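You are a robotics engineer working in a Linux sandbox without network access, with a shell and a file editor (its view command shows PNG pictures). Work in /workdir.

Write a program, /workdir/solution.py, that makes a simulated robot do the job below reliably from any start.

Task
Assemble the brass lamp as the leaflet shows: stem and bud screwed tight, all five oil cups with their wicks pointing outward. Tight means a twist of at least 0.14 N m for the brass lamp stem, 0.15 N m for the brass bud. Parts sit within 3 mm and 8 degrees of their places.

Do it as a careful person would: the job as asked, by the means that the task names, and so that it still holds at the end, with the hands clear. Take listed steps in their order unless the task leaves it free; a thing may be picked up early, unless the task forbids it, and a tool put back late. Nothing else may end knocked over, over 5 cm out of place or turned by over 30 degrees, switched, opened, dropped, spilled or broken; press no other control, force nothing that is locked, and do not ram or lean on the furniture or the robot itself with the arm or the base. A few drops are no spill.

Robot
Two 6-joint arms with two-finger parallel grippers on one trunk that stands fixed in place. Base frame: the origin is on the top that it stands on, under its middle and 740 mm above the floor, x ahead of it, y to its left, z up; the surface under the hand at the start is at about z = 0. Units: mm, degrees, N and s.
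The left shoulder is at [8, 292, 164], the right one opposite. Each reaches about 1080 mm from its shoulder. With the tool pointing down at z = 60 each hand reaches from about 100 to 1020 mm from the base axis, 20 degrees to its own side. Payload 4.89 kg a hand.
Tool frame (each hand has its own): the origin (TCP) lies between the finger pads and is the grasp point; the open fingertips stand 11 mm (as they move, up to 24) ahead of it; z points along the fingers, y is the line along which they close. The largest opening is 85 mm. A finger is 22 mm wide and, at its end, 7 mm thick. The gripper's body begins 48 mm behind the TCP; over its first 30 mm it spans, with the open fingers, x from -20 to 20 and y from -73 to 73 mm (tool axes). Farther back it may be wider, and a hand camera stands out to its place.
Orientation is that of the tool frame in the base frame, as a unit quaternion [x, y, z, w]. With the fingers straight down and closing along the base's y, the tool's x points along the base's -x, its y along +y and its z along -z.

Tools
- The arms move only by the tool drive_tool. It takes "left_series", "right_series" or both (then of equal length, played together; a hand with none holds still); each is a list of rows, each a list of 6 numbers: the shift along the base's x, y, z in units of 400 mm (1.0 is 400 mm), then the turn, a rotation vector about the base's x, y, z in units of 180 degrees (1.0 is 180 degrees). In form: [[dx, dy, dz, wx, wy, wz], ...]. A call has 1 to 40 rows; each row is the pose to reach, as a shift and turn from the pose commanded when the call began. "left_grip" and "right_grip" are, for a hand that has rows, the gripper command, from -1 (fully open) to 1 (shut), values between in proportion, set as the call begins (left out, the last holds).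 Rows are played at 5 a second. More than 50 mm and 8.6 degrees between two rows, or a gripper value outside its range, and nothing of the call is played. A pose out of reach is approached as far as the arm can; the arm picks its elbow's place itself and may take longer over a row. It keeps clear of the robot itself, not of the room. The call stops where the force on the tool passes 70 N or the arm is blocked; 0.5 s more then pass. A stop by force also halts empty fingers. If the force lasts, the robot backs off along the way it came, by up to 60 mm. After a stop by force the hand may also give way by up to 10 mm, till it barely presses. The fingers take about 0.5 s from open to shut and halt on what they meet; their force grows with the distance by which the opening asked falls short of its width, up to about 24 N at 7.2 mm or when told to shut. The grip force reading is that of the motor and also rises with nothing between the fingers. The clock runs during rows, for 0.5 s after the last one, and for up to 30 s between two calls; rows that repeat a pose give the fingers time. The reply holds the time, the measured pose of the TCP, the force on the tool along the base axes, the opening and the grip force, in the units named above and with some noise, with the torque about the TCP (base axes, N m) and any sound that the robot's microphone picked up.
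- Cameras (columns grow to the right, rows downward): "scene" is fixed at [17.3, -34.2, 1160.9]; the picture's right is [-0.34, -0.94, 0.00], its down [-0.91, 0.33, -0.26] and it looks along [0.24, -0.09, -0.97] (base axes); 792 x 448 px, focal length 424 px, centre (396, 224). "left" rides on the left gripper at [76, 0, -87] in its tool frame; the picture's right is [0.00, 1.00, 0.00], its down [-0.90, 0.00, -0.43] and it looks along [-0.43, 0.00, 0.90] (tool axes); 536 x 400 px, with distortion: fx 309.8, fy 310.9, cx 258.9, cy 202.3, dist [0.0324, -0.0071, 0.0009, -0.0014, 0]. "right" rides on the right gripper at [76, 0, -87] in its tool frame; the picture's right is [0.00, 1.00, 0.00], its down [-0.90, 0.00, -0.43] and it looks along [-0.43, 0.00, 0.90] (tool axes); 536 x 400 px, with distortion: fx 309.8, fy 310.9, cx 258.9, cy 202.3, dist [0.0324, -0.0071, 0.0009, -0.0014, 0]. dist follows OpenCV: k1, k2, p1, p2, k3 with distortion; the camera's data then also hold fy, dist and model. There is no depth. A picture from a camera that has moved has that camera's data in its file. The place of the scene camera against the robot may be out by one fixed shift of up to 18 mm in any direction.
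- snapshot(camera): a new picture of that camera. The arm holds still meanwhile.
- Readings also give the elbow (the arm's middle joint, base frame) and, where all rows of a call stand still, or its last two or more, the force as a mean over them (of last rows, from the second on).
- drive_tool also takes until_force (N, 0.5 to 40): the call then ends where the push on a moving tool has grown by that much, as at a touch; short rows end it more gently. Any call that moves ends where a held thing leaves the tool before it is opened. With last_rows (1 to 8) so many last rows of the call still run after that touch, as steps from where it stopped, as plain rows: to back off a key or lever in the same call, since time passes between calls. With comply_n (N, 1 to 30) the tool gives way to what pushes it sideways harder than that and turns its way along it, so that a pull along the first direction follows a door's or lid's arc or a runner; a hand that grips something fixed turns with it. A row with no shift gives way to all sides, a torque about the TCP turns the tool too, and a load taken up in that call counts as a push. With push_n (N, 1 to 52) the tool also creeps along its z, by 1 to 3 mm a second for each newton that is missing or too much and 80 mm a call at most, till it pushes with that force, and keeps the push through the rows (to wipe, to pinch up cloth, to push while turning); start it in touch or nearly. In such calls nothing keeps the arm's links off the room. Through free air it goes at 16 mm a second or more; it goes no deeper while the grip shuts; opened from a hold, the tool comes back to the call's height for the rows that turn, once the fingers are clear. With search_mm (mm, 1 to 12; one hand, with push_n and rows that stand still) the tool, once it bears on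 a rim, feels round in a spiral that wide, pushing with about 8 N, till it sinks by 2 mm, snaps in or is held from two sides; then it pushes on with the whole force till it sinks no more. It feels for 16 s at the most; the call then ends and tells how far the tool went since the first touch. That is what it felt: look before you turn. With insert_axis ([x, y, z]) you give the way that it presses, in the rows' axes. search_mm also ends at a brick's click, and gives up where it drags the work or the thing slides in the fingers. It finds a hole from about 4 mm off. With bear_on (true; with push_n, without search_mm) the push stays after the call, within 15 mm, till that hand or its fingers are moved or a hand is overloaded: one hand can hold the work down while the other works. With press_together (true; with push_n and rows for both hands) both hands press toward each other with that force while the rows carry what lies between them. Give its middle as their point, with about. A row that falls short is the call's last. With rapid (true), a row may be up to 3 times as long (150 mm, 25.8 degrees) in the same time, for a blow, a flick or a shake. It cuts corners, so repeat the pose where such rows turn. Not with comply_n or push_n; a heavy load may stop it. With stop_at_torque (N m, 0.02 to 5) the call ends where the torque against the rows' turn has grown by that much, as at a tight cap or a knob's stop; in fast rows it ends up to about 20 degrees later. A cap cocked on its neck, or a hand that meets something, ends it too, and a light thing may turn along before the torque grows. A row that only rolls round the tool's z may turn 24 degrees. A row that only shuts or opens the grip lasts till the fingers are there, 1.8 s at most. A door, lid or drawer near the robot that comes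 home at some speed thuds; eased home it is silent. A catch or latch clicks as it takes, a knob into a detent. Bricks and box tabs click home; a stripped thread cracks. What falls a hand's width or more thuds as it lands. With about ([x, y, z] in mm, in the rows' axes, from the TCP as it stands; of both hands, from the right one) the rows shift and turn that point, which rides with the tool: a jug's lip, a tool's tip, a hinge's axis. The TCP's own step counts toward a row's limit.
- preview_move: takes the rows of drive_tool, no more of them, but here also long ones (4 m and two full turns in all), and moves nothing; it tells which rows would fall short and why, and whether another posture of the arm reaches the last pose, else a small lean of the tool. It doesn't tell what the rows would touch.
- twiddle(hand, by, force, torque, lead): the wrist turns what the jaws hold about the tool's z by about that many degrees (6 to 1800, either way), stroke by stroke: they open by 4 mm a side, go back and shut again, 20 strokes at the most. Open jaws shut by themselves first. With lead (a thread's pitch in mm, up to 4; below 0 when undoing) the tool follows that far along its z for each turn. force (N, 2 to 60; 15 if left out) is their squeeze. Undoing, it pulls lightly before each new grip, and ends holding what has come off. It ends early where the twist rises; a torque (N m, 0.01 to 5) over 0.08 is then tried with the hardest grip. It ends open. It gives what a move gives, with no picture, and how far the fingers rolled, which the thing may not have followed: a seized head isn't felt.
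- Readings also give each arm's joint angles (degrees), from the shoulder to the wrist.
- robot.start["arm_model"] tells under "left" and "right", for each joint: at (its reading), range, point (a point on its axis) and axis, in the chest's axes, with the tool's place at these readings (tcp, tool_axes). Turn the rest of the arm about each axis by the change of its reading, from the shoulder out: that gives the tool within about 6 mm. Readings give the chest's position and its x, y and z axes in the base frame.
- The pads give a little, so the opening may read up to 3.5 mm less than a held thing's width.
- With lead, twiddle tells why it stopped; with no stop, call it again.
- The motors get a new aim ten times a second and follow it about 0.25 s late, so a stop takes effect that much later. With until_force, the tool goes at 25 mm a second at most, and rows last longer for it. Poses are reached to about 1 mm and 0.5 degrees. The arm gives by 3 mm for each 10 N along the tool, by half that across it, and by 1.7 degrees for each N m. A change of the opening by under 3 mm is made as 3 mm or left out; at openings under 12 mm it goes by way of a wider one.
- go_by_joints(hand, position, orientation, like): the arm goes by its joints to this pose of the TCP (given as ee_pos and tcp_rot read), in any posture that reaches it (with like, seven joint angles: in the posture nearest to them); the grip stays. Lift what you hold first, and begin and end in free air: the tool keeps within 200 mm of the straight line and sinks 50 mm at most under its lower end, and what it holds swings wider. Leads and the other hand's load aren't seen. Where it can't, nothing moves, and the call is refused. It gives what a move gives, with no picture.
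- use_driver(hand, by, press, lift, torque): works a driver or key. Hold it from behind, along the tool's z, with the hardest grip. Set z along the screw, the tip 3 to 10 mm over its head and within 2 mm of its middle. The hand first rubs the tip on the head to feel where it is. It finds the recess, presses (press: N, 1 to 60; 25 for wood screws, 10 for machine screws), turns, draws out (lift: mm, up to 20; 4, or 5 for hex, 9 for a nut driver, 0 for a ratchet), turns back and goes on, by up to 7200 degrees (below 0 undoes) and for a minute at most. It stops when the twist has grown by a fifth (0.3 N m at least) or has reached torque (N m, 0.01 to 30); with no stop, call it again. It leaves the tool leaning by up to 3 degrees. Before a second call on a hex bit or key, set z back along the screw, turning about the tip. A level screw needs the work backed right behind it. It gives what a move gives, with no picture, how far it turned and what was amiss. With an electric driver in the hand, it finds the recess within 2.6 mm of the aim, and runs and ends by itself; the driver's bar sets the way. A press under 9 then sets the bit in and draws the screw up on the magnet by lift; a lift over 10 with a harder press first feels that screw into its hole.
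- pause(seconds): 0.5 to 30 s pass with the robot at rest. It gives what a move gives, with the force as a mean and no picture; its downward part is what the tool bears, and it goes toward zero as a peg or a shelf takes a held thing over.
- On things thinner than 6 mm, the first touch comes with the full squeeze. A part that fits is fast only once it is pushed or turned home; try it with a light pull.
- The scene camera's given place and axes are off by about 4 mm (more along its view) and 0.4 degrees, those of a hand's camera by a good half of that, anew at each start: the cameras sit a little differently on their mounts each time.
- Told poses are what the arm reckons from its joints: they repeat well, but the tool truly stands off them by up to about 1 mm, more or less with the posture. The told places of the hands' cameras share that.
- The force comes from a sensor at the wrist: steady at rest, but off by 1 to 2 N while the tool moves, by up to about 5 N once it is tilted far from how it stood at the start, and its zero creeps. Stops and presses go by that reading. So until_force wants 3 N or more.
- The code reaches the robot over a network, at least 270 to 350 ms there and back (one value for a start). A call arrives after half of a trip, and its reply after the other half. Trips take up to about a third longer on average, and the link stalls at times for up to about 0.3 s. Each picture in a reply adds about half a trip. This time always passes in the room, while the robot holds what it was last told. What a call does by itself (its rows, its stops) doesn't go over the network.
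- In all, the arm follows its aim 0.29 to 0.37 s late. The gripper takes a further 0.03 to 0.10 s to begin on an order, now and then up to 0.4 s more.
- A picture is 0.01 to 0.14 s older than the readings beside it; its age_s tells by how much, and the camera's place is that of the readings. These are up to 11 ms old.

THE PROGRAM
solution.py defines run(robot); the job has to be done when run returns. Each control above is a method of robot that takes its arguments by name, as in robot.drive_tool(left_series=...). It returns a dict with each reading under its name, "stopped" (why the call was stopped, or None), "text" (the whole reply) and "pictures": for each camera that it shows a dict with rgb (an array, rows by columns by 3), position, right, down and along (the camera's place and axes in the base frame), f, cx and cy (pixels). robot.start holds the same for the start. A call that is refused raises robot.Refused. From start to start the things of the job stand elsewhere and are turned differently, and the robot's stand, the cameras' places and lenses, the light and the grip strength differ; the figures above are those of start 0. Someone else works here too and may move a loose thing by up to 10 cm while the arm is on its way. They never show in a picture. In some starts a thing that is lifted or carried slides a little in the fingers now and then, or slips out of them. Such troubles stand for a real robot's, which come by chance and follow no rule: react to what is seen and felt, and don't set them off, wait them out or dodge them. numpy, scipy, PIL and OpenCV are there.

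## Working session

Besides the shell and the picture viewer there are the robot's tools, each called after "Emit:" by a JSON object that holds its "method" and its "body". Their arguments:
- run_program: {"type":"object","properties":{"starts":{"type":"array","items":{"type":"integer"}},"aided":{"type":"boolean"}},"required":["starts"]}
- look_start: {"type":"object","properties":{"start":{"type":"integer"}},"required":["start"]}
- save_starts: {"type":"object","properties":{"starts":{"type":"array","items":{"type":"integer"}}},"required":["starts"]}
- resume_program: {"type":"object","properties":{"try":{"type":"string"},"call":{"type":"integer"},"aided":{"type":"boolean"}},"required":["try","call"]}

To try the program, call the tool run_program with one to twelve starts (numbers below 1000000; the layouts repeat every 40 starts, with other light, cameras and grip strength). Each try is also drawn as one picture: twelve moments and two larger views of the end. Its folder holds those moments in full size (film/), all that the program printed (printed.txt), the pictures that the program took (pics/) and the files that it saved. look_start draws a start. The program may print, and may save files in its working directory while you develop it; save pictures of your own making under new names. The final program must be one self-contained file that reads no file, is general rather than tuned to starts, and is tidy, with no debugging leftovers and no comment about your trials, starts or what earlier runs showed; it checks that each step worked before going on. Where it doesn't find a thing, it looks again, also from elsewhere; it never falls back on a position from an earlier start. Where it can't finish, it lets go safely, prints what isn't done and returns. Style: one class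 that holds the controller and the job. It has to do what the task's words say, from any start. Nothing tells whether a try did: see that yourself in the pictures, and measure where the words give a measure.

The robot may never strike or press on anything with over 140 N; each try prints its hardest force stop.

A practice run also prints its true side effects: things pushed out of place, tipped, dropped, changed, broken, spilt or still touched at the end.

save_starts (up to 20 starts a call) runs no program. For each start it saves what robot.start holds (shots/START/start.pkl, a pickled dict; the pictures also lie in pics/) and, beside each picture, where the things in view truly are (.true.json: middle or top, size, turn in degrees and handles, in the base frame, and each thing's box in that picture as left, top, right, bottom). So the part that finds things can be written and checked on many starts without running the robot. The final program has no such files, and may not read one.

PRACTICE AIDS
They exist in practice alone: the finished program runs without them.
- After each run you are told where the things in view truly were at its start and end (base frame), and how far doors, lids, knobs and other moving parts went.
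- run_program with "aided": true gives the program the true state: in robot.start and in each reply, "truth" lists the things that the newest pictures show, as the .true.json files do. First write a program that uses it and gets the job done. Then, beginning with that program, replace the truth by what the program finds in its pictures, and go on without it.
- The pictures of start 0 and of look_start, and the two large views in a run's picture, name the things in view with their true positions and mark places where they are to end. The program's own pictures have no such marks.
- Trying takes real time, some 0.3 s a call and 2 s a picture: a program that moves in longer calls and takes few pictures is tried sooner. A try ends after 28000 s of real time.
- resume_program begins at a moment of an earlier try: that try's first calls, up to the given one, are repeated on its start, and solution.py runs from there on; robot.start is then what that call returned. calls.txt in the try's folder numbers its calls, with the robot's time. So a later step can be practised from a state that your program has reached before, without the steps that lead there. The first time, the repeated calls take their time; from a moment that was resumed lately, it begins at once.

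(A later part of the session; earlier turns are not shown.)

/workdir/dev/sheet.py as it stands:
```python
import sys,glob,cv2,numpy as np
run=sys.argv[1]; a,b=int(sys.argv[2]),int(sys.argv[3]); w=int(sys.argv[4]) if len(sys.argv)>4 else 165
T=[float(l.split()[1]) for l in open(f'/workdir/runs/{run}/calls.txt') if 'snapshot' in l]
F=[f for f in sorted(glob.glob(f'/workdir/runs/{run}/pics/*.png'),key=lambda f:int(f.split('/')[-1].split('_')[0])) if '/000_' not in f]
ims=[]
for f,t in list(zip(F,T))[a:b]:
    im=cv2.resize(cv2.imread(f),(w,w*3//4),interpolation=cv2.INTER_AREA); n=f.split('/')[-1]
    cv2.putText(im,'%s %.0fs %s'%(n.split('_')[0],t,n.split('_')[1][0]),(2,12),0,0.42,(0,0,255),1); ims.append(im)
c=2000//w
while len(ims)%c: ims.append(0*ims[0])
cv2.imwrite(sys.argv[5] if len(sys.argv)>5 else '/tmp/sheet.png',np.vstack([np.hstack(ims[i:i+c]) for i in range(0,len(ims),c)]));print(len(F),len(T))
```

Emit:
{"method": "run_program", "body": {"starts": [234,235,236,237,238,239,240]}}

```text
start 234: the program ran to its end; ended at 1420 s after 406 calls; force stops 0; side effects: none; picture: runs/042_start234/film.png
truly, at the start (base frame, mm): brass lamp foot middle [274.0, -61.0, 24.0], turned -71.0 degrees; five-armed brass bracket middle [336.0, 268.0, 33.0], turned -84.0 degrees; brass oil cup middle [410.0, -148.0, 15.0], turned 91.0 degrees; brass oil cup middle [598.0, -291.0, 15.0], turned -25.0 degrees; brass oil cup middle [316.0, -310.0, 24.0], turned -90.0 degrees; brass oil cup middle [158.0, -310.0, 9.0], turned -42.0 degrees; brass oil cup middle [401.0, -360.0, 24.0], turned -90.0 degrees; brass lamp stem middle [219.0, 186.0, 80.0], turned -84.0 degrees; brass bud middle [208.0, 296.0, 42.0], turned -84.0 degrees; brass lamp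 leaflet middle [591.0, -4.0, 133.0], turned -94.0 degrees; oil cup board middle [320.0, -330.0, 10.0], turned -90.0 degrees; stem board middle [297.0, 264.0, 16.0], turned -84.0 degrees
truly, at the end (base frame, mm): brass lamp foot middle [273.0, -60.0, 24.0], turned -71.0 degrees; five-armed brass bracket middle [270.0, -55.0, 134.0], turned -149.0 degrees; brass oil cup middle [339.0, -88.0, 145.0], turned 67.0 degrees; brass oil cup middle [320.0, -6.0, 145.0], turned 138.0 degrees; brass oil cup middle [235.0, 2.0, 145.0], turned -149.0 degrees; brass oil cup middle [202.0, -77.0, 145.0], turned -77.0 degrees; brass oil cup middle [267.0, -133.0, 145.0], turned -5.0 degrees; brass lamp stem middle [273.0, -60.0, 96.0], turned -112.0 degrees; brass bud middle [273.0, -60.0, 169.0], turned 96.0 degrees
The lamp is assembled.

start 235: the program ran to its end; ended at 1137 s after 314 calls; force stops 0; side effects: none; picture: runs/042_start235/film.png
truly, at the start (base frame, mm): brass lamp foot middle [267.0, -9.0, 24.0], turned -63.0 degrees; five-armed brass bracket middle [357.0, 279.0, 33.0], turned -80.0 degrees; brass oil cup middle [247.0, -161.0, 15.0], turned 172.0 degrees; brass oil cup middle [436.0, -110.0, 15.0], turned -155.0 degrees; brass oil cup middle [326.0, -295.0, 24.0], turned -90.0 degrees; brass oil cup middle [494.0, -385.0, 14.0], turned -137.0 degrees; brass lamp stem middle [248.0, 188.0, 80.0], turned -80.0 degrees; brass bud middle [228.0, 296.0, 42.0], turned -80.0 degrees; brass lamp leaflet middle [597.0, -42.0, 133.0], turned -89.0 degrees; oil cup board middle [330.0, -315.0, 10.0], turned -90.0 degrees
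truly, at the end (base frame, mm): brass lamp foot middle [266.0, -9.0, 24.0], turned -64.0 degrees; five-armed brass bracket middle [264.0, -3.0, 134.0], turned -162.0 degrees; brass oil cup middle [325.0, 34.0, 145.0], turned 126.0 degrees; brass oil cup middle [243.0, 61.0, 145.0], turned -163.0 degrees; brass oil cup middle [243.0, -78.0, 145.0], turned -18.0 degrees; brass oil cup middle [324.0, -51.0, 145.0], turned 54.0 degrees; brass oil cup middle [192.0, -8.0, 145.0], turned -89.0 degrees; brass lamp stem middle [266.0, -9.0, 96.0], turned -107.0 degrees; brass bud middle [266.0, -9.0, 169.0], turned 136.0 degrees
The lamp is assembled.

start 236: the program ran to its end; ended at 1228 s after 330 calls; force stops 0; side effects: none; picture: runs/042_start236/film.png
truly, at the start (base frame, mm): brass lamp foot middle [278.0, -95.0, 24.0], turned -88.0 degrees; five-armed brass bracket middle [340.0, 166.0, 33.0], turned -99.0 degrees; brass oil cup middle [414.0, -176.0, 15.0], turned -142.0 degrees; brass oil cup middle [503.0, -388.0, 11.0], turned 173.0 degrees; brass oil cup middle [330.0, -407.0, 24.0], turned -89.0 degrees; brass oil cup middle [157.0, -205.0, 15.0], turned 18.0 degrees; brass oil cup middle [377.0, -289.0, 9.0], turned -85.0 degrees; brass lamp stem middle [207.0, 116.0, 80.0], turned -99.0 degrees; brass bud middle [224.0, 224.0, 42.0], turned -99.0 degrees; brass lamp leaflet middle [596.0, -132.0, 133.0], turned -89.0 degrees; oil cup board middle [334.0, -427.0, 10.0], turned -89.0 degrees; stem board middle [302.0, 172.0, 16.0], turned -99.0 degrees
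truly, at the end (base frame, mm): brass lamp foot middle [277.0, -93.0, 24.0], turned -89.0 degrees; five-armed brass bracket middle [276.0, -87.0, 134.0], turned -164.0 degrees; brass oil cup middle [205.0, -91.0, 145.0], turned -92.0 degrees; brass oil cup middle [337.0, -52.0, 145.0], turned 124.0 degrees; brass oil cup middle [334.0, -138.0, 145.0], turned 52.0 degrees; brass oil cup middle [253.0, -162.0, 145.0], turned -20.0 degrees; brass oil cup middle [257.0, -23.0, 145.0], turned -164.0 degrees; brass lamp stem middle [277.0, -93.0, 96.0], turned -95.0 degrees; brass bud middle [277.0, -93.0, 169.0], turned -150.0 degrees
The lamp is assembled.

start 237: the program ran to its end; ended at 1263 s after 342 calls; force stops 0; side effects: none; picture: runs/042_start237/film.png
truly, at the start (base frame, mm): brass lamp foot middle [321.0, 59.0, 24.0], turned -94.0 degrees; five-armed brass bracket middle [345.0, 395.0, 33.0], turned -78.0 degrees; brass oil cup middle [407.0, -75.0, 9.0], turned 101.0 degrees; brass oil cup middle [325.0, -195.0, 24.0], turned -90.0 degrees; brass oil cup middle [90.0, -23.0, 15.0], turned 112.0 degrees; brass oil cup middle [491.0, -252.0, 15.0], turned -60.0 degrees; brass lamp stem middle [238.0, 301.0, 80.0], turned -78.0 degrees; brass bud middle [215.0, 409.0, 42.0], turned -78.0 degrees; brass lamp leaflet middle [599.0, 81.0, 133.0], turned -87.0 degrees; oil cup board middle [330.0, -215.0, 10.0], turned -90.0 degrees; stem board middle [307.0, 387.0, 16.0], turned -78.0 degrees
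truly, at the end (base frame, mm): brass lamp foot middle [320.0, 61.0, 24.0], turned -103.0 degrees; five-armed brass bracket middle [318.0, 67.0, 134.0], turned -162.0 degrees; brass oil cup middle [378.0, 19.0, 145.0], turned 53.0 degrees; brass oil cup middle [379.0, 104.0, 145.0], turned 127.0 degrees; brass oil cup middle [247.0, 61.0, 145.0], turned -90.0 degrees; brass oil cup middle [298.0, 130.0, 145.0], turned -162.0 degrees; brass oil cup middle [297.0, -7.0, 145.0], turned -20.0 degrees; brass lamp stem middle [320.0, 61.0, 96.0], turned -110.0 degrees; brass bud middle [320.0, 61.0, 169.0], turned 100.0 degrees
The lamp is assembled.

start 238: the program ran to its end; ended at 1341 s after 354 calls; force stops 0; side effects: none; picture: runs/042_start238/film.png
truly, at the start (base frame, mm): brass lamp foot middle [287.0, 22.0, 24.0], turned -83.0 degrees; five-armed brass bracket middle [354.0, 330.0, 33.0], turned -86.0 degrees; brass oil cup middle [105.0, -41.0, 15.0], turned -45.0 degrees; brass oil cup middle [162.0, -290.0, 14.0], turned 52.0 degrees; brass oil cup middle [324.0, -238.0, 24.0], turned -93.0 degrees; brass oil cup middle [361.0, -116.0, 15.0], turned -20.0 degrees; brass oil cup middle [440.0, -79.0, 15.0], turned 158.0 degrees; brass lamp stem middle [235.0, 252.0, 80.0], turned -86.0 degrees; brass lamp leaflet middle [607.0, 4.0, 133.0], turned -88.0 degrees; oil cup board middle [328.0, -259.0, 10.0], turned -93.0 degrees
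truly, at the end (base frame, mm): brass lamp foot middle [285.0, 22.0, 24.0], turned -87.0 degrees; five-armed brass bracket middle [284.0, 28.0, 134.0], turned -162.0 degrees; brass oil cup middle [213.0, 22.0, 145.0], turned -90.0 degrees; brass oil cup middle [262.0, 91.0, 145.0], turned -161.0 degrees; brass oil cup middle [344.0, -20.0, 145.0], turned 54.0 degrees; brass oil cup middle [263.0, -47.0, 145.0], turned -18.0 degrees; brass oil cup middle [344.0, 65.0, 145.0], turned 126.0 degrees; brass lamp stem middle [285.0, 22.0, 96.0], turned -120.0 degrees; brass bud middle [285.0, 22.0, 169.0], turned -122.0 degrees
The lamp is assembled.

start 239: the program ran to its end; ended at 1201 s after 318 calls; force stops 0; side effects: none; picture: runs/042_start239/film.png
truly, at the start (base frame, mm): brass lamp foot middle [308.0, -70.0, 24.0], turned -99.0 degrees; five-armed brass bracket middle [345.0, 195.0, 33.0], turned -82.0 degrees; brass oil cup middle [115.0, -200.0, 15.0], turned -134.0 degrees; brass oil cup middle [488.0, -457.0, 9.0], turned 0.0 degrees; brass oil cup middle [326.0, -345.0, 24.0], turned -90.0 degrees; brass oil cup middle [460.0, -173.0, 15.0], turned -151.0 degrees; brass oil cup middle [490.0, -367.0, 9.0], turned 27.0 degrees; brass lamp stem middle [232.0, 108.0, 80.0], turned -82.0 degrees; brass bud middle [217.0, 217.0, 42.0], turned -82.0 degrees; brass lamp leaflet middle [613.0, -56.0, 133.0], turned -89.0 degrees; stem board middle [307.0, 189.0, 16.0], turned -82.0 degrees; oil cup board middle [330.0, -365.0, 10.0], turned -90.0 degrees
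truly, at the end (base frame, mm): brass lamp foot middle [306.0, -69.0, 24.0], turned -105.0 degrees; five-armed brass bracket middle [300.0, -70.0, 134.0], turned -90.0 degrees; brass oil cup middle [366.0, -27.0, 145.0], turned 125.0 degrees; brass oil cup middle [234.0, -69.0, 145.0], turned -91.0 degrees; brass oil cup middle [284.0, -139.0, 145.0], turned -18.0 degrees; brass oil cup middle [284.0, -1.0, 145.0], turned -163.0 degrees; brass oil cup middle [365.0, -113.0, 145.0], turned 54.0 degrees; brass lamp stem middle [306.0, -69.0, 96.0], turned -93.0 degrees; brass bud middle [306.0, -69.0, 169.0], turned -141.0 degrees
The lamp is assembled.

start 240: the program ran to its end; ended at 1500 s after 470 calls; force stops 0; side effects: none; picture: runs/042_start240/film.png
truly, at the start (base frame, mm): brass lamp foot middle [279.0, 54.0, 24.0], turned -79.0 degrees; five-armed brass bracket middle [335.0, 307.0, 33.0], turned -91.0 degrees; brass oil cup middle [531.0, -295.0, 15.0], turned 151.0 degrees; brass oil cup middle [113.0, -126.0, 15.0], turned 118.0 degrees; brass oil cup middle [374.0, -83.0, 15.0], turned 168.0 degrees; brass oil cup middle [44.0, -282.0, 15.0], turned 40.0 degrees; brass lamp stem middle [210.0, 239.0, 80.0], turned -91.0 degrees; brass bud middle [212.0, 349.0, 42.0], turned -91.0 degrees; brass lamp leaflet middle [595.0, 1.0, 133.0], turned -93.0 degrees; oil cup board middle [330.0, -265.0, 10.0], turned -90.0 degrees
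truly, at the end (base frame, mm): brass lamp foot middle [277.0, 56.0, 24.0], turned -95.0 degrees; five-armed brass bracket middle [276.0, 63.0, 134.0], turned -168.0 degrees; brass oil cup middle [205.0, 64.0, 145.0], turned -96.0 degrees; brass oil cup middle [332.0, 8.0, 145.0], turned 48.0 degrees; brass oil cup middle [249.0, -9.0, 145.0], turned -24.0 degrees; brass oil cup middle [340.0, 93.0, 145.0], turned 121.0 degrees; brass oil cup middle [262.0, 127.0, 145.0], turned -169.0 degrees; brass lamp stem middle [277.0, 56.0, 96.0], turned -144.0 degrees; brass bud middle [277.0, 56.0, 169.0], turned -120.0 degrees
The lamp is assembled.
```

```bash
cd /workdir && python3 - <<'E'
import numpy as np
E={234:((273,-60),-149,[(339,-88,67),(320,-6,138),(235,2,-149),(202,-77,-77),(267,-133,-5)]),
235:((266,-9),-162,[(325,34,126),(243,61,-163),(243,-78,-18),(324,-51,54),(192,-8,-89)]),
236:((277,-93),-164,[(205,-91,-92),(337,-52,124),(334,-138,52),(253,-162,-20),(257,-23,-164)]),
237:((320,61),-162,[(378,19,53),(379,104,127),(247,61,-90),(298,130,-162),(297,-7,-20)]),
238:((285,22),-162,[(213,22,-90),(262,91,-161),(344,-20,54),(263,-47,-18),(344,65,126)]),
239:((306,-69),-90,[(366,-27,125),(234,-69,-91),(284,-139,-18),(284,-1,-163),(365,-113,54)]),
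240:((277,56),-168,[(205,64,-96),(332,8,48),(249,-9,-24),(340,93,121),(262,127,-169)])}
for s,(f,b,cups) in E.items():
    D=[];A=[];K=set()
    for x,y,t in cups:
        k=round((np.degrees(np.arctan2(y-f[1],x-f[0]))-(b-90))/72); a=b-90+72*k; K.add(k%5)
        D.append(np.hypot(x-f[0]-72.5*np.cos(np.radians(a)),y-f[1]-72.5*np.sin(np.radians(a)))); A.append(abs((t-90-a+180)%360-180))
    print(s,'sockets',len(K),'worst %.1f mm %d deg'%(max(D),max(A)))
E
for r in runs/041_start22[789] runs/041_start23[0123] runs/042_*; do echo "$r calls $(wc -l < $r/calls.txt) snaps $(grep -c snapshot $r/calls.txt) twiddle $(grep -c twiddle $r/calls.txt) joints $(grep -c go_by_joints $r/calls.txt) printed: $(cat $r/printed.txt | tr '\n' '|')"; done; head -30 runs/042_start240/calls.txt
```

```text
234 sockets 5 worst 0.9 mm 1 deg
235 sockets 5 worst 1.8 mm 1 deg
236 sockets 5 worst 1.2 mm 0 deg
237 sockets 5 worst 1.1 mm 2 deg
238 sockets 5 worst 0.7 mm 1 deg
239 sockets 5 worst 1.5 mm 1 deg
240 sockets 5 worst 1.9 mm 1 deg
runs/041_start227 calls 302 snaps 87 twiddle 6 joints 0 printed: The lamp is assembled.|
runs/041_start228 calls 369 snaps 105 twiddle 6 joints 0 printed: The lamp is assembled.|
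runs/041_start229 calls 412 snaps 123 twiddle 6 joints 0 printed: The lamp is assembled.|
runs/041_start230 calls 296 snaps 87 twiddle 6 joints 0 printed: The lamp is assembled.|
runs/041_start231 calls 372 snaps 101 twiddle 6 joints 0 printed: The lamp is assembled.|
runs/041_start232 calls 546 snaps 156 twiddle 6 joints 0 printed: The lamp is assembled.|
runs/041_start233 calls 365 snaps 97 twiddle 6 joints 0 printed: The lamp is assembled.|
runs/042_start234 calls 406 snaps 106 twiddle 6 joints 0 printed: The lamp is assembled.|
runs/042_start235 calls 314 snaps 87 twiddle 6 joints 0 printed: The lamp is assembled.|
runs/042_start236 calls 330 snaps 97 twiddle 6 joints 0 printed: The lamp is assembled.|
runs/042_start237 calls 342 snaps 102 twiddle 6 joints 0 printed: The lamp is assembled.|
runs/042_start238 calls 354 snaps 104 twiddle 6 joints 0 printed: The lamp is assembled.|
runs/042_start239 calls 318 snaps 91 twiddle 6 joints 0 printed: The lamp is assembled.|
runs/042_start240 calls 470 snaps 111 twiddle 6 joints 0 printed: The lamp is assembled.|
1 1.5 s drive_tool
2 3.2 s drive_tool
3 6.3 s drive_tool
4 9.1 s drive_tool
5 12.0 s drive_tool
6 12.4 s snapshot
7 17.6 s drive_tool
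8 17.9 s snapshot
9 22.0 s drive_tool
10 22.3 s snapshot
11 27.5 s drive_tool
12 27.8 s snapshot
13 31.2 s drive_tool
14 31.6 s snapshot
15 36.4 s drive_tool
16 39.8 s drive_tool
17 40.1 s snapshot
18 46.8 s drive_tool
19 47.1 s snapshot
20 51.3 s drive_tool
21 51.7 s snapshot
22 56.3 s drive_tool
23 56.6 s snapshot
24 65.2 s drive_tool
25 69.6 s drive_tool
26 69.9 s snapshot
27 77.7 s drive_tool
28 83.5 s drive_tool
29 83.8 s snapshot
30 88.0 s drive_tool
```

```bash
cd /workdir && python3 dev/sheet.py 042_start240 14 220 132 /tmp/s240.png && python3 dev/sheet.py 042_start234 14 220 132 /tmp/s234.png && python3 dev/sheet.py 041_start232 14 220 132 /tmp/s232.png && python3 dev/sheet.py 041_start229 14 220 132 /tmp/s229.png; cat dev/big.py
```

```text
111 111
106 106
156 156
123 123
import sys,glob,cv2,numpy as np
ims=[]
for a in sys.argv[1:]:
    run,ns=a.split(':')
    for n in ns.split(','):
        im=cv2.imread(glob.glob(f'/workdir/runs/{run}/pics/{int(n):03d}_*.png')[0]); im=cv2.resize(im,(500,373),interpolation=cv2.INTER_AREA); cv2.putText(im,n,(5,20),0,0.7,(0,0,255),2); ims.append(im)
while len(ims)%4: ims.append(0*ims[0])
cv2.imwrite('/tmp/a.png',np.vstack([np.hstack(ims[i:i+4]) for i in range(0,len(ims),4)]))
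```

View /workdir/runs/042_start240/film.png

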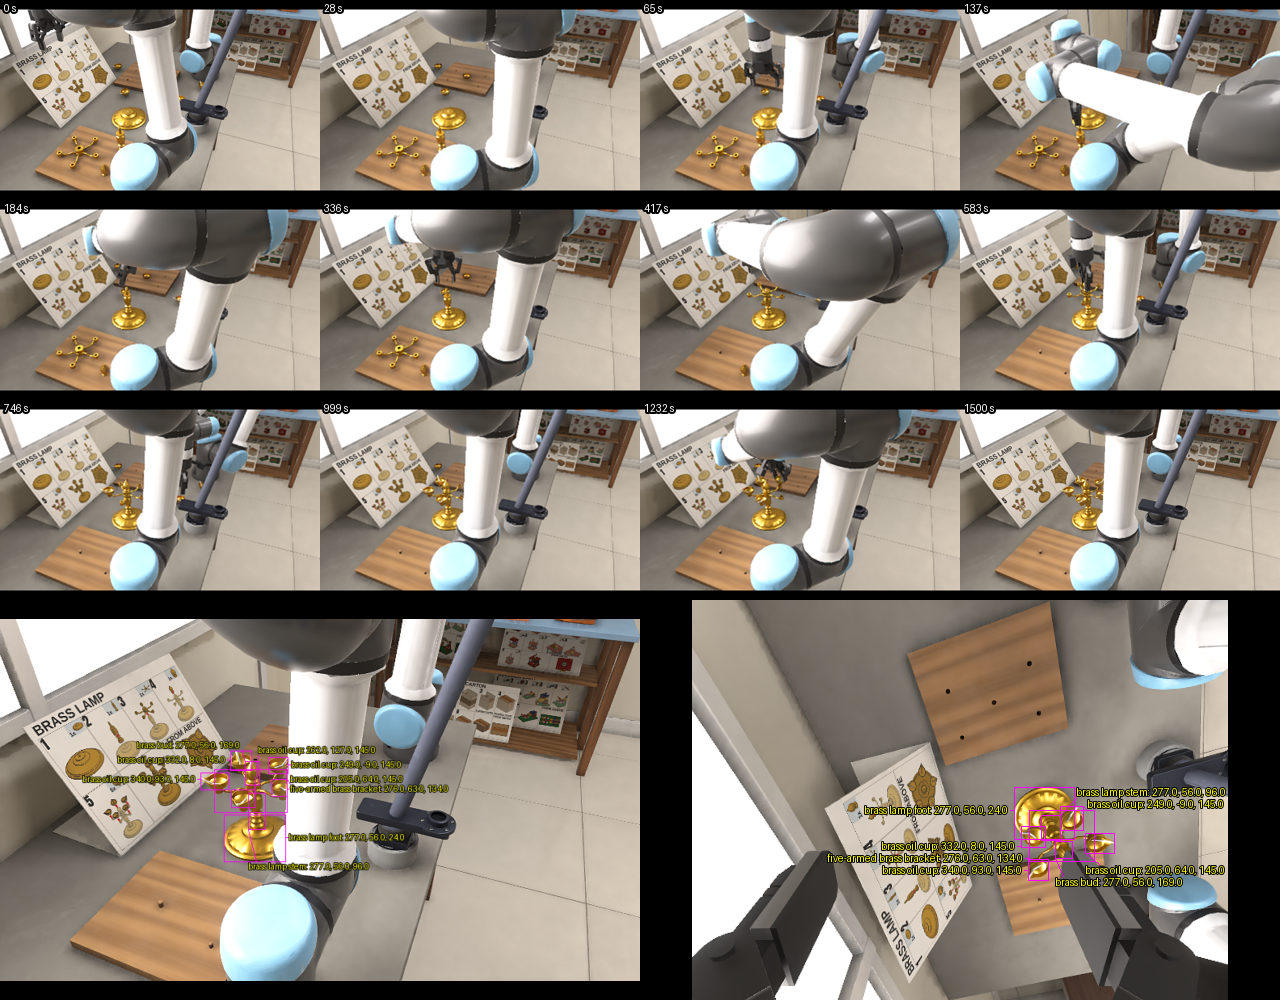

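View /tmp/s232.png

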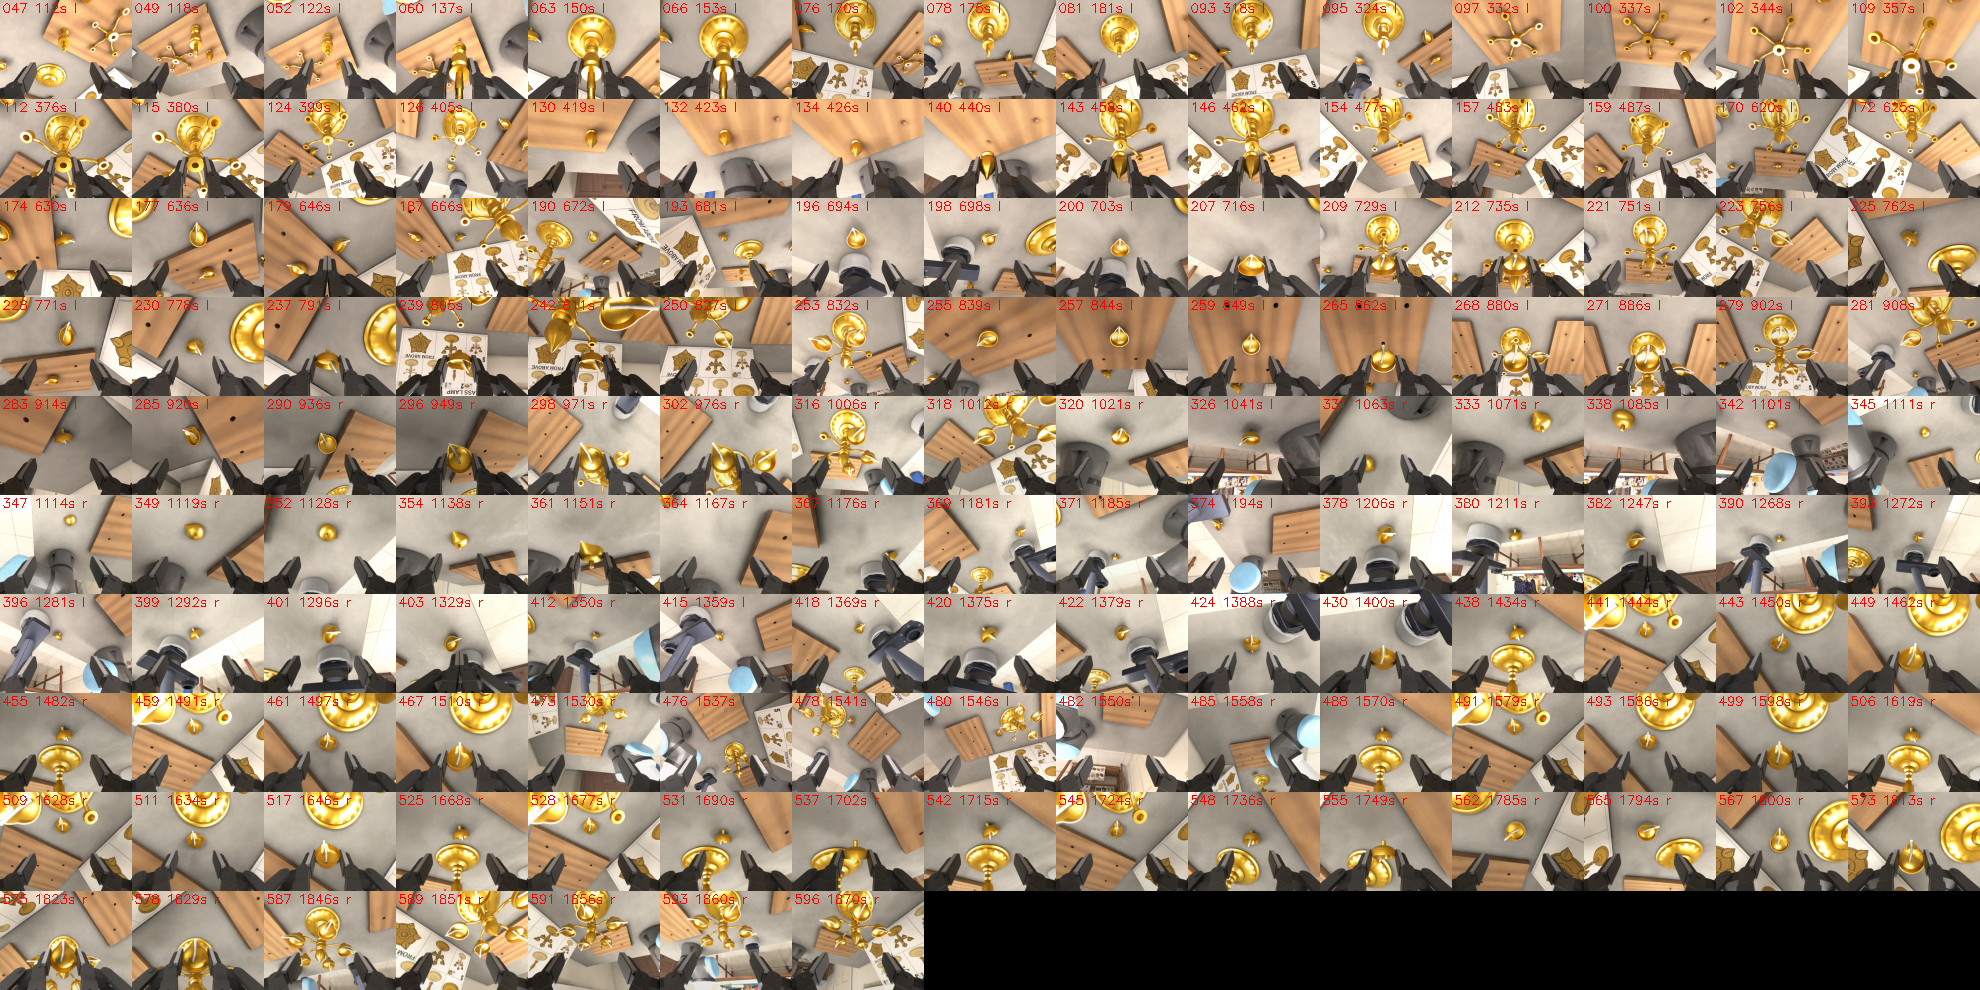

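```bash
cd /workdir && python3 dev/big.py 041_start232:320,326,331,333,352,354,361,364,378,382,403,430,449,467,517,555,562,573,587,596 && sed -n 295,345p runs/041_start232/calls.txt
```

```text
295 1079.0 s drive_tool
296 1084.9 s drive_tool
297 1085.2 s snapshot
298 1092.3 s drive_tool
299 1095.6 s drive_tool
300 1100.5 s drive_tool
301 1100.9 s snapshot
302 1105.9 s drive_tool
303 1110.3 s drive_tool
304 1110.6 s snapshot
305 1114.0 s drive_tool
306 1114.3 s snapshot
307 1118.4 s drive_tool
308 1118.7 s snapshot
309 1125.1 s drive_tool
310 1127.2 s drive_tool
311 1127.6 s snapshot
312 1138.2 s drive_tool
313 1138.4 s snapshot
314 1139.9 s drive_tool
315 1144.2 s drive_tool
316 1146.1 s drive_tool
317 1147.5 s drive_tool
318 1150.5 s drive_tool
319 1150.8 s snapshot
320 1162.6 s drive_tool
321 1166.5 s drive_tool
322 1166.8 s snapshot
323 1173.5 s drive_tool
324 1175.8 s drive_tool
325 1176.1 s snapshot
326 1180.4 s drive_tool
327 1180.7 s snapshot
328 1185.0 s drive_tool
329 1185.3 s snapshot
330 1189.2 s drive_tool
331 1193.9 s drive_tool
332 1194.2 s snapshot
333 1200.7 s drive_tool
334 1206.2 s drive_tool
335 1206.5 s snapshot
336 1211.0 s drive_tool
337 1211.3 s snapshot
338 1246.4 s drive_tool
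339 1246.7 s snapshot
340 1248.2 s drive_tool
341 1252.4 s drive_tool
342 1257.1 s drive_tool
343 1258.6 s drive_tool
344 1260.1 s drive_tool
345 1262.4 s drive_tool
```

View /tmp/a.png

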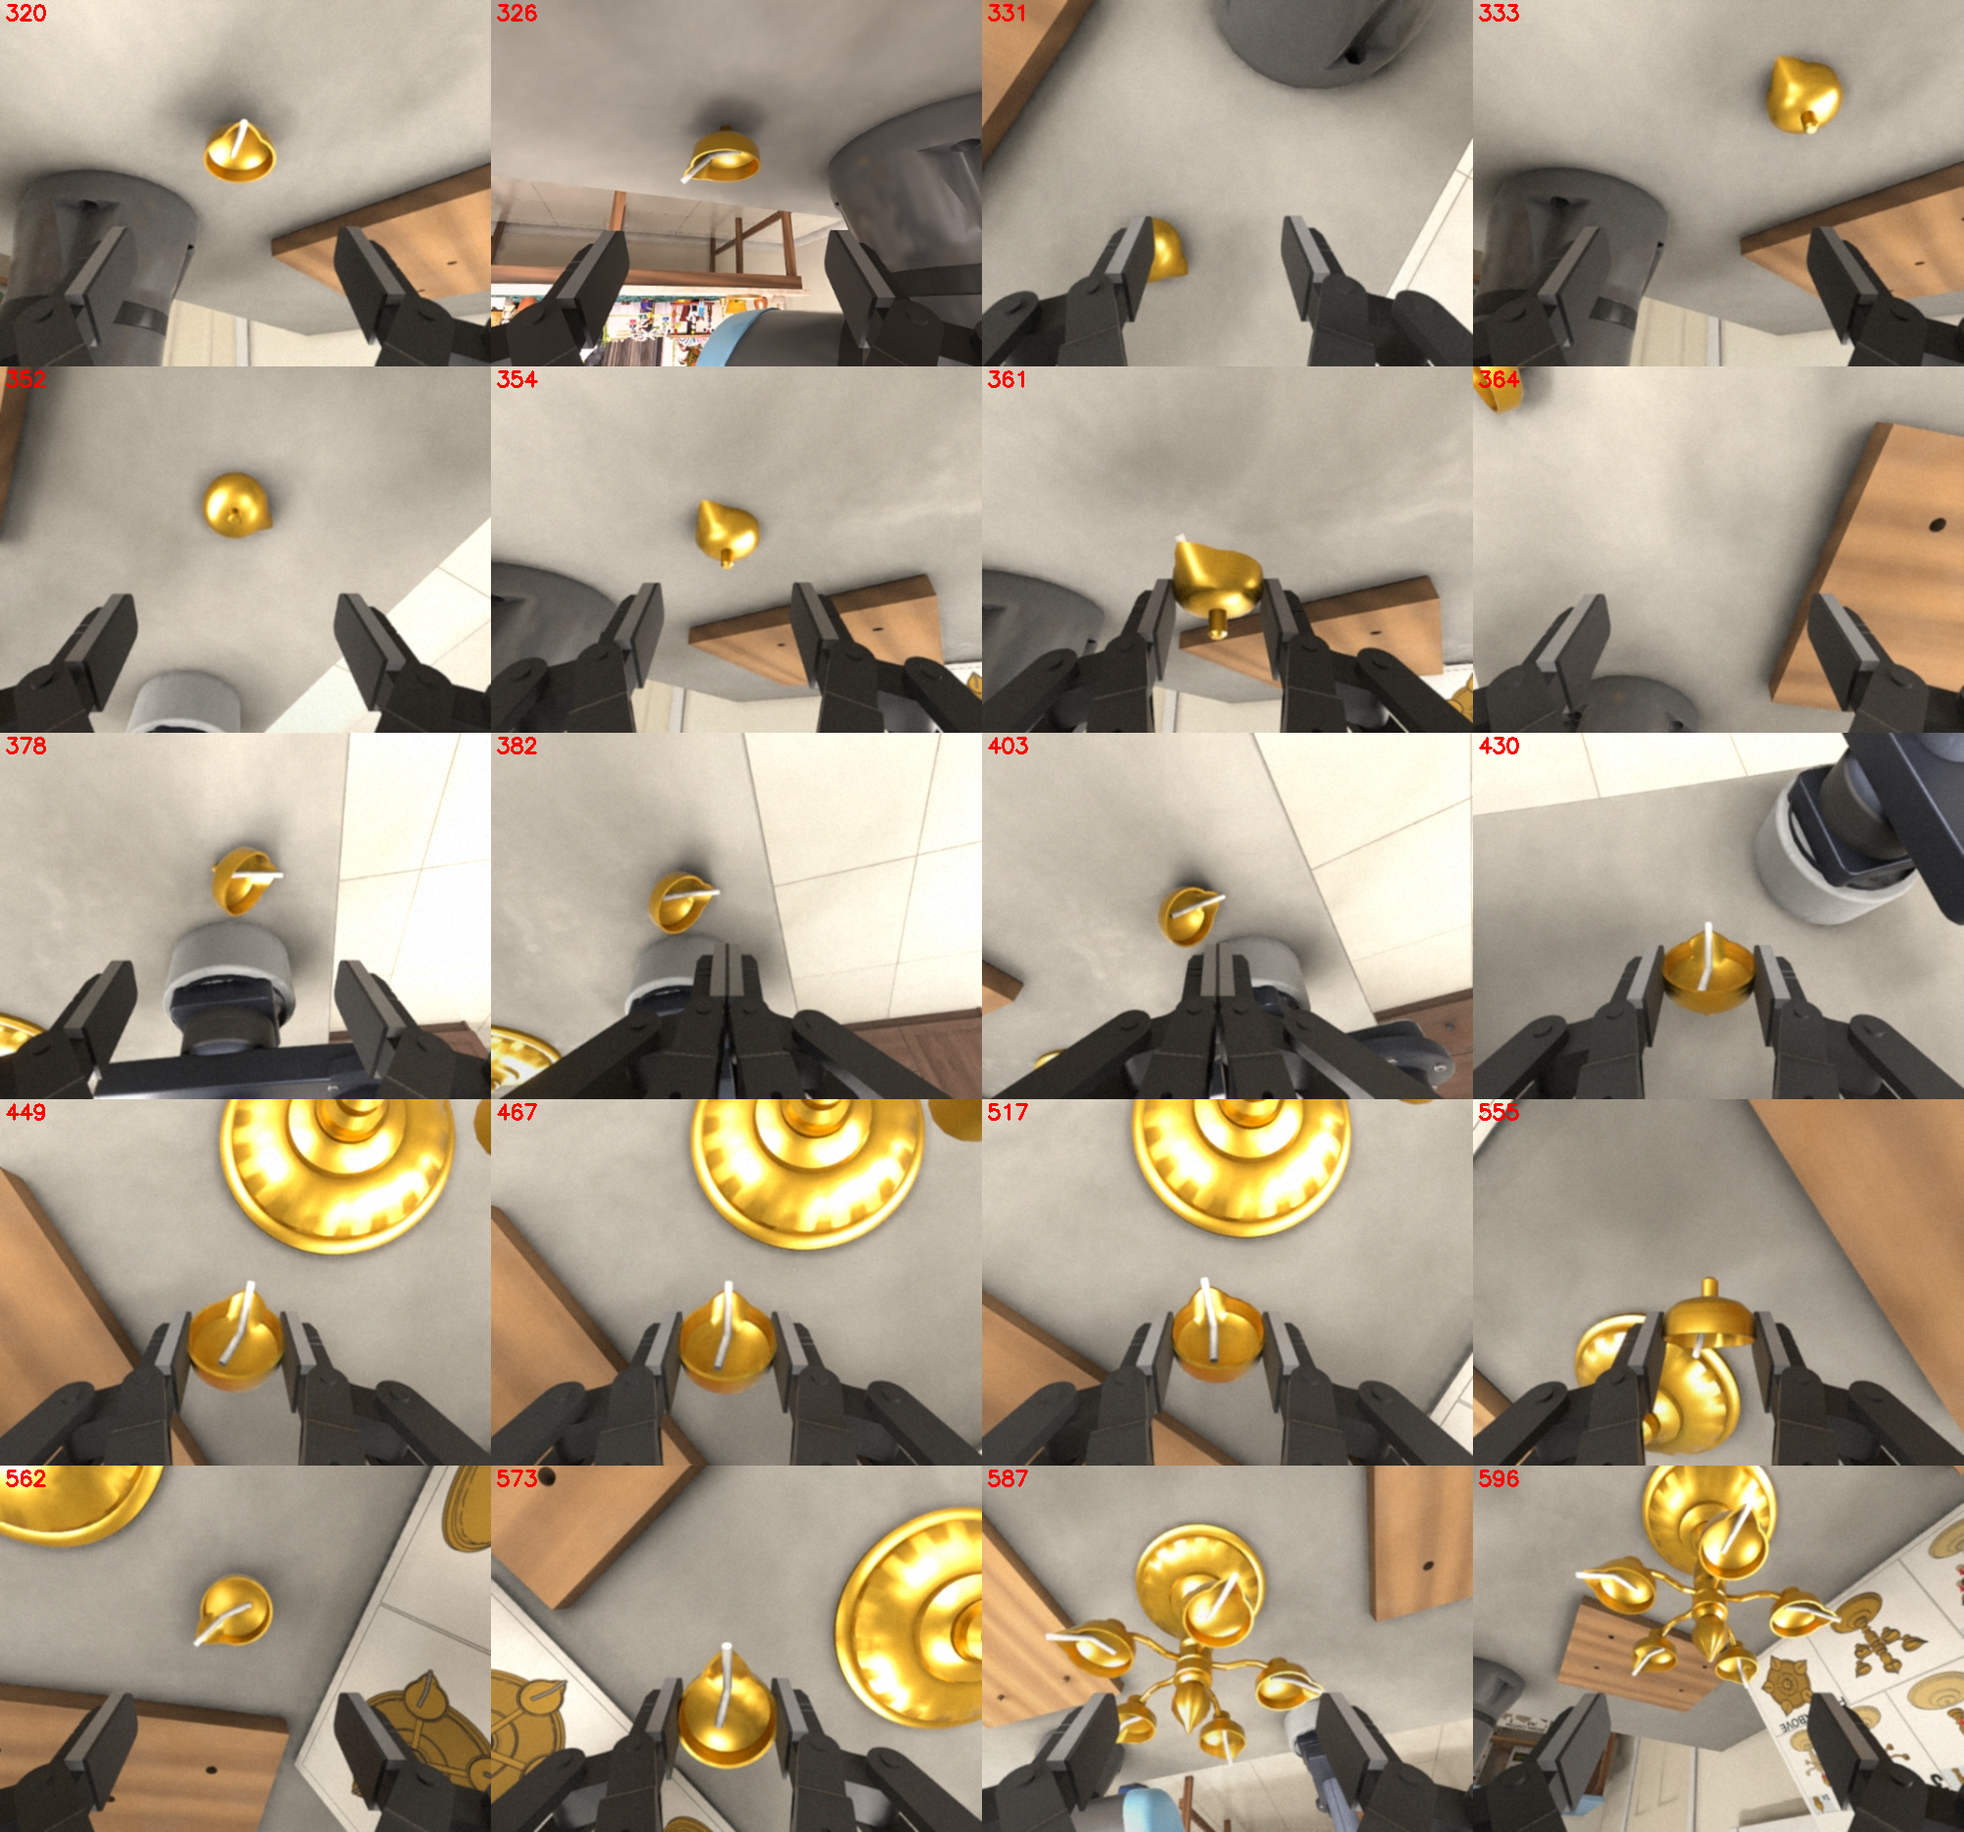

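View /tmp/s240.png

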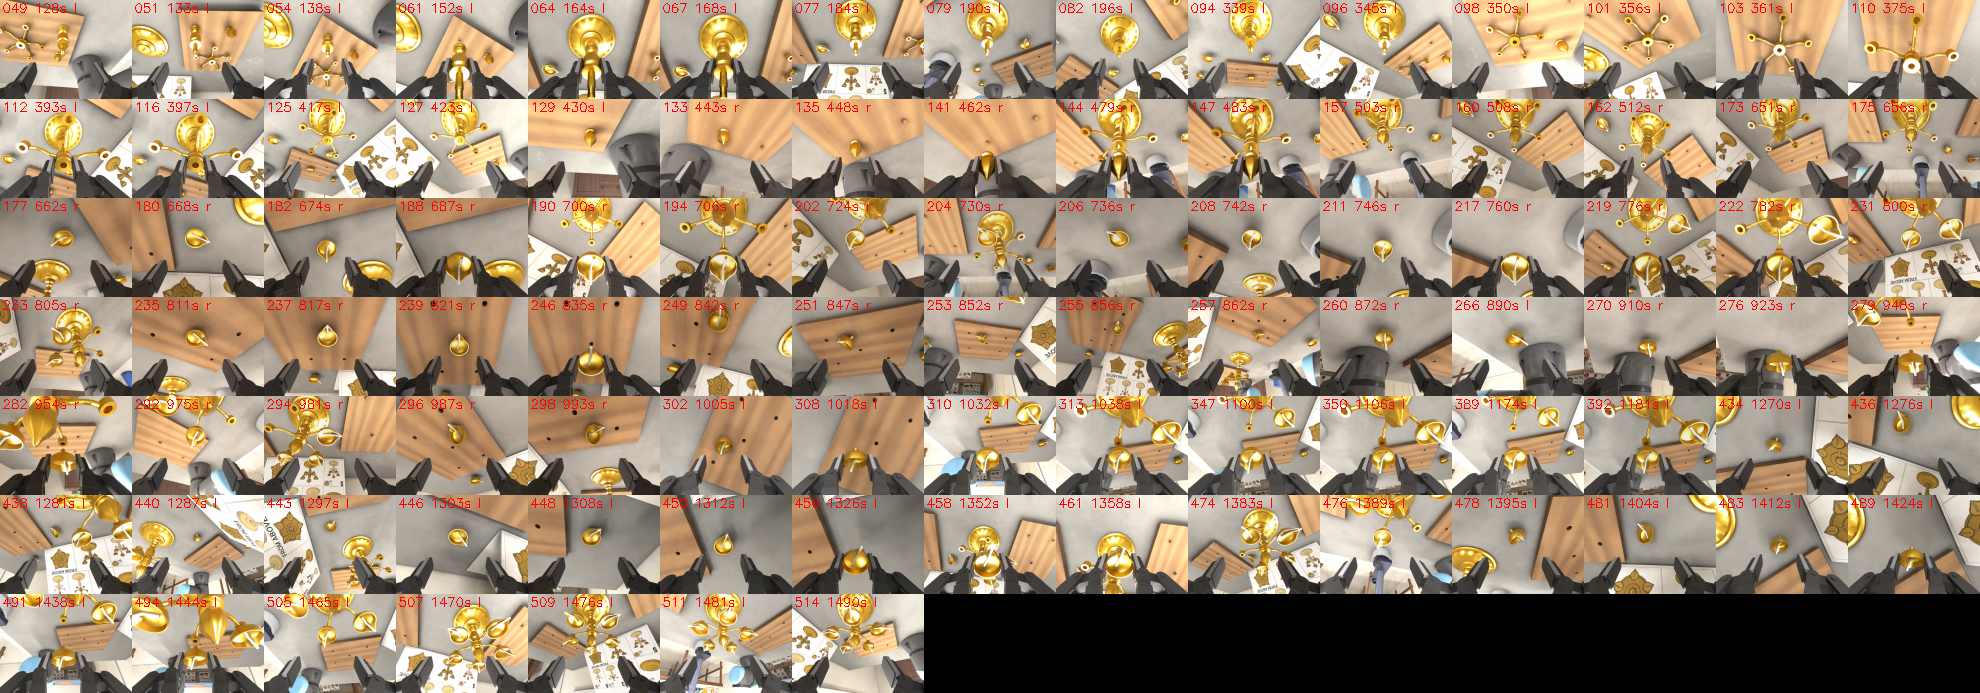

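View /tmp/s234.png

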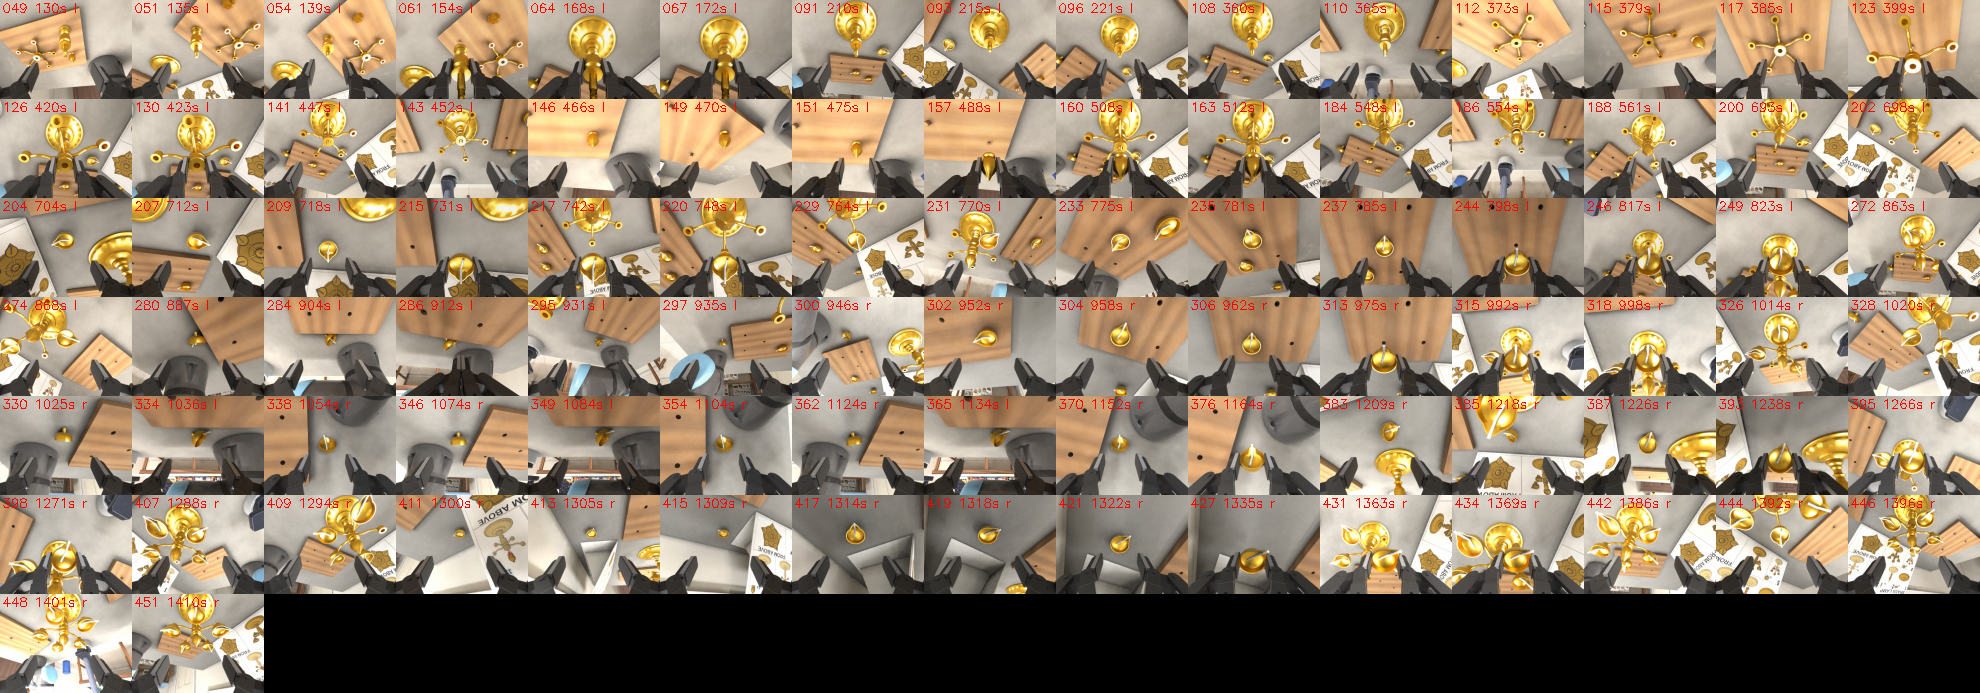

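```bash
cd /workdir && ls src && wc -l src/* && grep -n "def " solution.py
```

```text
a_geometry.py
b_shapes.py
c_vision.py
d_motion.py
e_job.py
  208 src/a_geometry.py
  143 src/b_shapes.py
  439 src/c_vision.py
  318 src/d_motion.py
  581 src/e_job.py
 1689 total
21:def shift(*offset):
27:def turn(axis, angle=1.0):
33:def invert(pose):
37:def carry(pose, points):
45:def length(vectors):
49:def unit(vectors):
53:def rotation_between(start, end):
58:def heading(vector):
62:def level(angle):
66:def wrap(angle, period=360.0):
70:def lean(pose):
75:def blend(start, end, share):
82:def grid(*axes):
86:def resample(path, step):
103:def arm_points(arm, joints):
127:def arm_joints(arm, tools):
150:def arm_links(at):
159:def capsule_distance(points, start, end, radius):
165:def box_distance(points, low, high):
181:def fingertip(opening):
186:def finger_blocks(opening):
197:def gripper_points(opening):
241:def lathe(profile, swell=lambda radius, height, angle: 0):
249:def rod(path, radius):
258:def slab(width, depth, thickness):
264:def spout(radius, height, angle):
269:def mesh_edges(rings, colour):
279:def mesh_skin(rings, step):
287:def distances_from(solid):
294:def make_shape(meshes, step, spin):
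309:def seat_of(kind, socket):
314:def meshes_of(kind):
331:def shape_of(kind):
338:def make_thing(kind, pose):
342:def middle_of(thing):
346:def thing_distance(thing, points):
361:def camera_pose(picture):
367:def grown(image, pixels):
372:def make_view(picture, pose, slack):
388:def altered(record, **changes):
392:def project(view, points):
399:def pixel_values(image, pixels, outside=0):
405:def shows(view, points):
411:def hide(view, blocks):
421:def depth_map(view, thing):
433:def visible_edges(view, thing):
448:def depth_image(view, thing):
453:def screened(view, known, sought=None):
474:def clearness(contrast, fading):
480:def seek_edges(view, thing, edges, reach):
518:def brass_share(thing, views):
525:def small_move(twist, about):
533:def fit(thing, views, doubt=FREE, reaches=(3, 2, 1.5, 1, 1, 1), expected=None, mount=None):
572:def all_directions(count):
577:def tipped_to(direction):
587:def attitudes(kind):
599:def aspect(kind, sight):
611:def edge_maps(view):
625:def match(view, kind, poses, shifts, cell):
632:    def in_cells(pixels):
654:    def on_lattice(image):
668:def search(kind, views, poses, shifts, cell, tries, doubt=FREE, expected=None):
690:def recognise(kind, views, spot, span, floors, guess=None):
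706:def find_lamp(kind, views, spot, span):
713:def track(thing, views, doubt, tries=6):
723:def fit_mount(lamp, views):
743:def find_flat(kind, views, count):
770:def brass_spots(views, axes):
784:def best_views(views, spot):
817:def grips_for(kind):
833:def pushes_for(part, move, cost, room_distance):
885:    def __init__(self, robot):
900:    def tool(self, hand):
905:    def joints(self, hand):
908:    def opening(self, hand):
911:    def force(self, hand):
914:    def play(self, hand, poses, opening=None, **options):
926:    def follow(self, hand, poses, **options):
939:    def line(start, end, step):
943:    def rows(self, corners):
948:    def slide(self, hand, goal, step, **options):
952:    def set_jaws(self, hand, opening):
957:    def things(self, but=None):
960:    def room_distance(self, points, but=None):
969:    def room_gap(self, hand, joints, opening, held=None, but=None):
982:    def robot_gap(self, hand, joints, opening, other_joints):
1000:    def strain(self, hand, tools, opening, room, held=None, but=None):
1021:    def route(self, hand, goal, opening):
1039:    def lowered(self, hand, poses, opening):
1052:    def joint_line(self, hand, first, last):
1059:    def route_margin(self, hand, poses, opening):
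1072:    def travel(self, hand, goal, opening=None):
1086:    def lift(self, hand):
1090:    def parked(swing):
1093:    def is_parked(self, hand, swing):
1096:    def park(self, hand, swing=0.0):
1106:    def visit(self, hand, swing, goal, opening):
1117:    def look(self, hand):
1129:    def outlooks(self, hand, spot, distance, dips, but):
1147:    def look_round(self, spot, distance, count, dips=(58, 70, 45, 32), hands=HANDS, but=None):
1165:    def locate_lamp(self, views):
1175:    def calibrate(self, hand):
1187:    def unmounted(self):
1192:    def unfound(self):
1196:    def take_stock(self, views):
1205:    def discover(self, views, axes, floors):
1224:    def survey(self, dips):
1242:    def look_about(self, spot):
1250:    def forget(self, part):
1253:    def examine(self, part):
1270:    def find(self, kind):
1299:    def lamp_seats(self, held):
1306:    def free_spots(self, room):
1316:    def table_seats(self, held):
1325:    def seat_strain(self, hand, grip, tools):
1331:    def plan(self, part, grips, seats_for=None, limit=np.inf):
1359:    def choose_seat(self, hand, seats_for):
1370:    def ways_out(self, part):
1387:    def reach_for(self, part, plan, doubt):
1403:    def note_released(self, hand):
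1412:    def still_holds(self, hand):
1417:    def let_go(self, hand):
1425:    def track_held(self, hand, view):
1445:    def pick(self, part, plan):
1465:    def push(self, part):
1480:    def sight_seat(self, hand, seat):
1493:    def touch_down(self, hand, goal, offset, above, force):
1501:    def feel_rim(self, hand, goal):
1512:    def insert(self, hand, goal, free):
1533:    def set_in(self, hand, seat):
1546:    def put_on_lamp(self, hand):
1560:    def put_down(self, hand):
1572:    def bring(self, part):
1589:    def twiddle(self, hand, angle, torque):
1594:    def screw(self, part, undo):
1612:    def misfit(self, part):
1621:    def mount(self, kind):
1647:    def inspect(self):
1665:    def assemble(self):
1677:    def finish(self):
1688:def run(robot):
```

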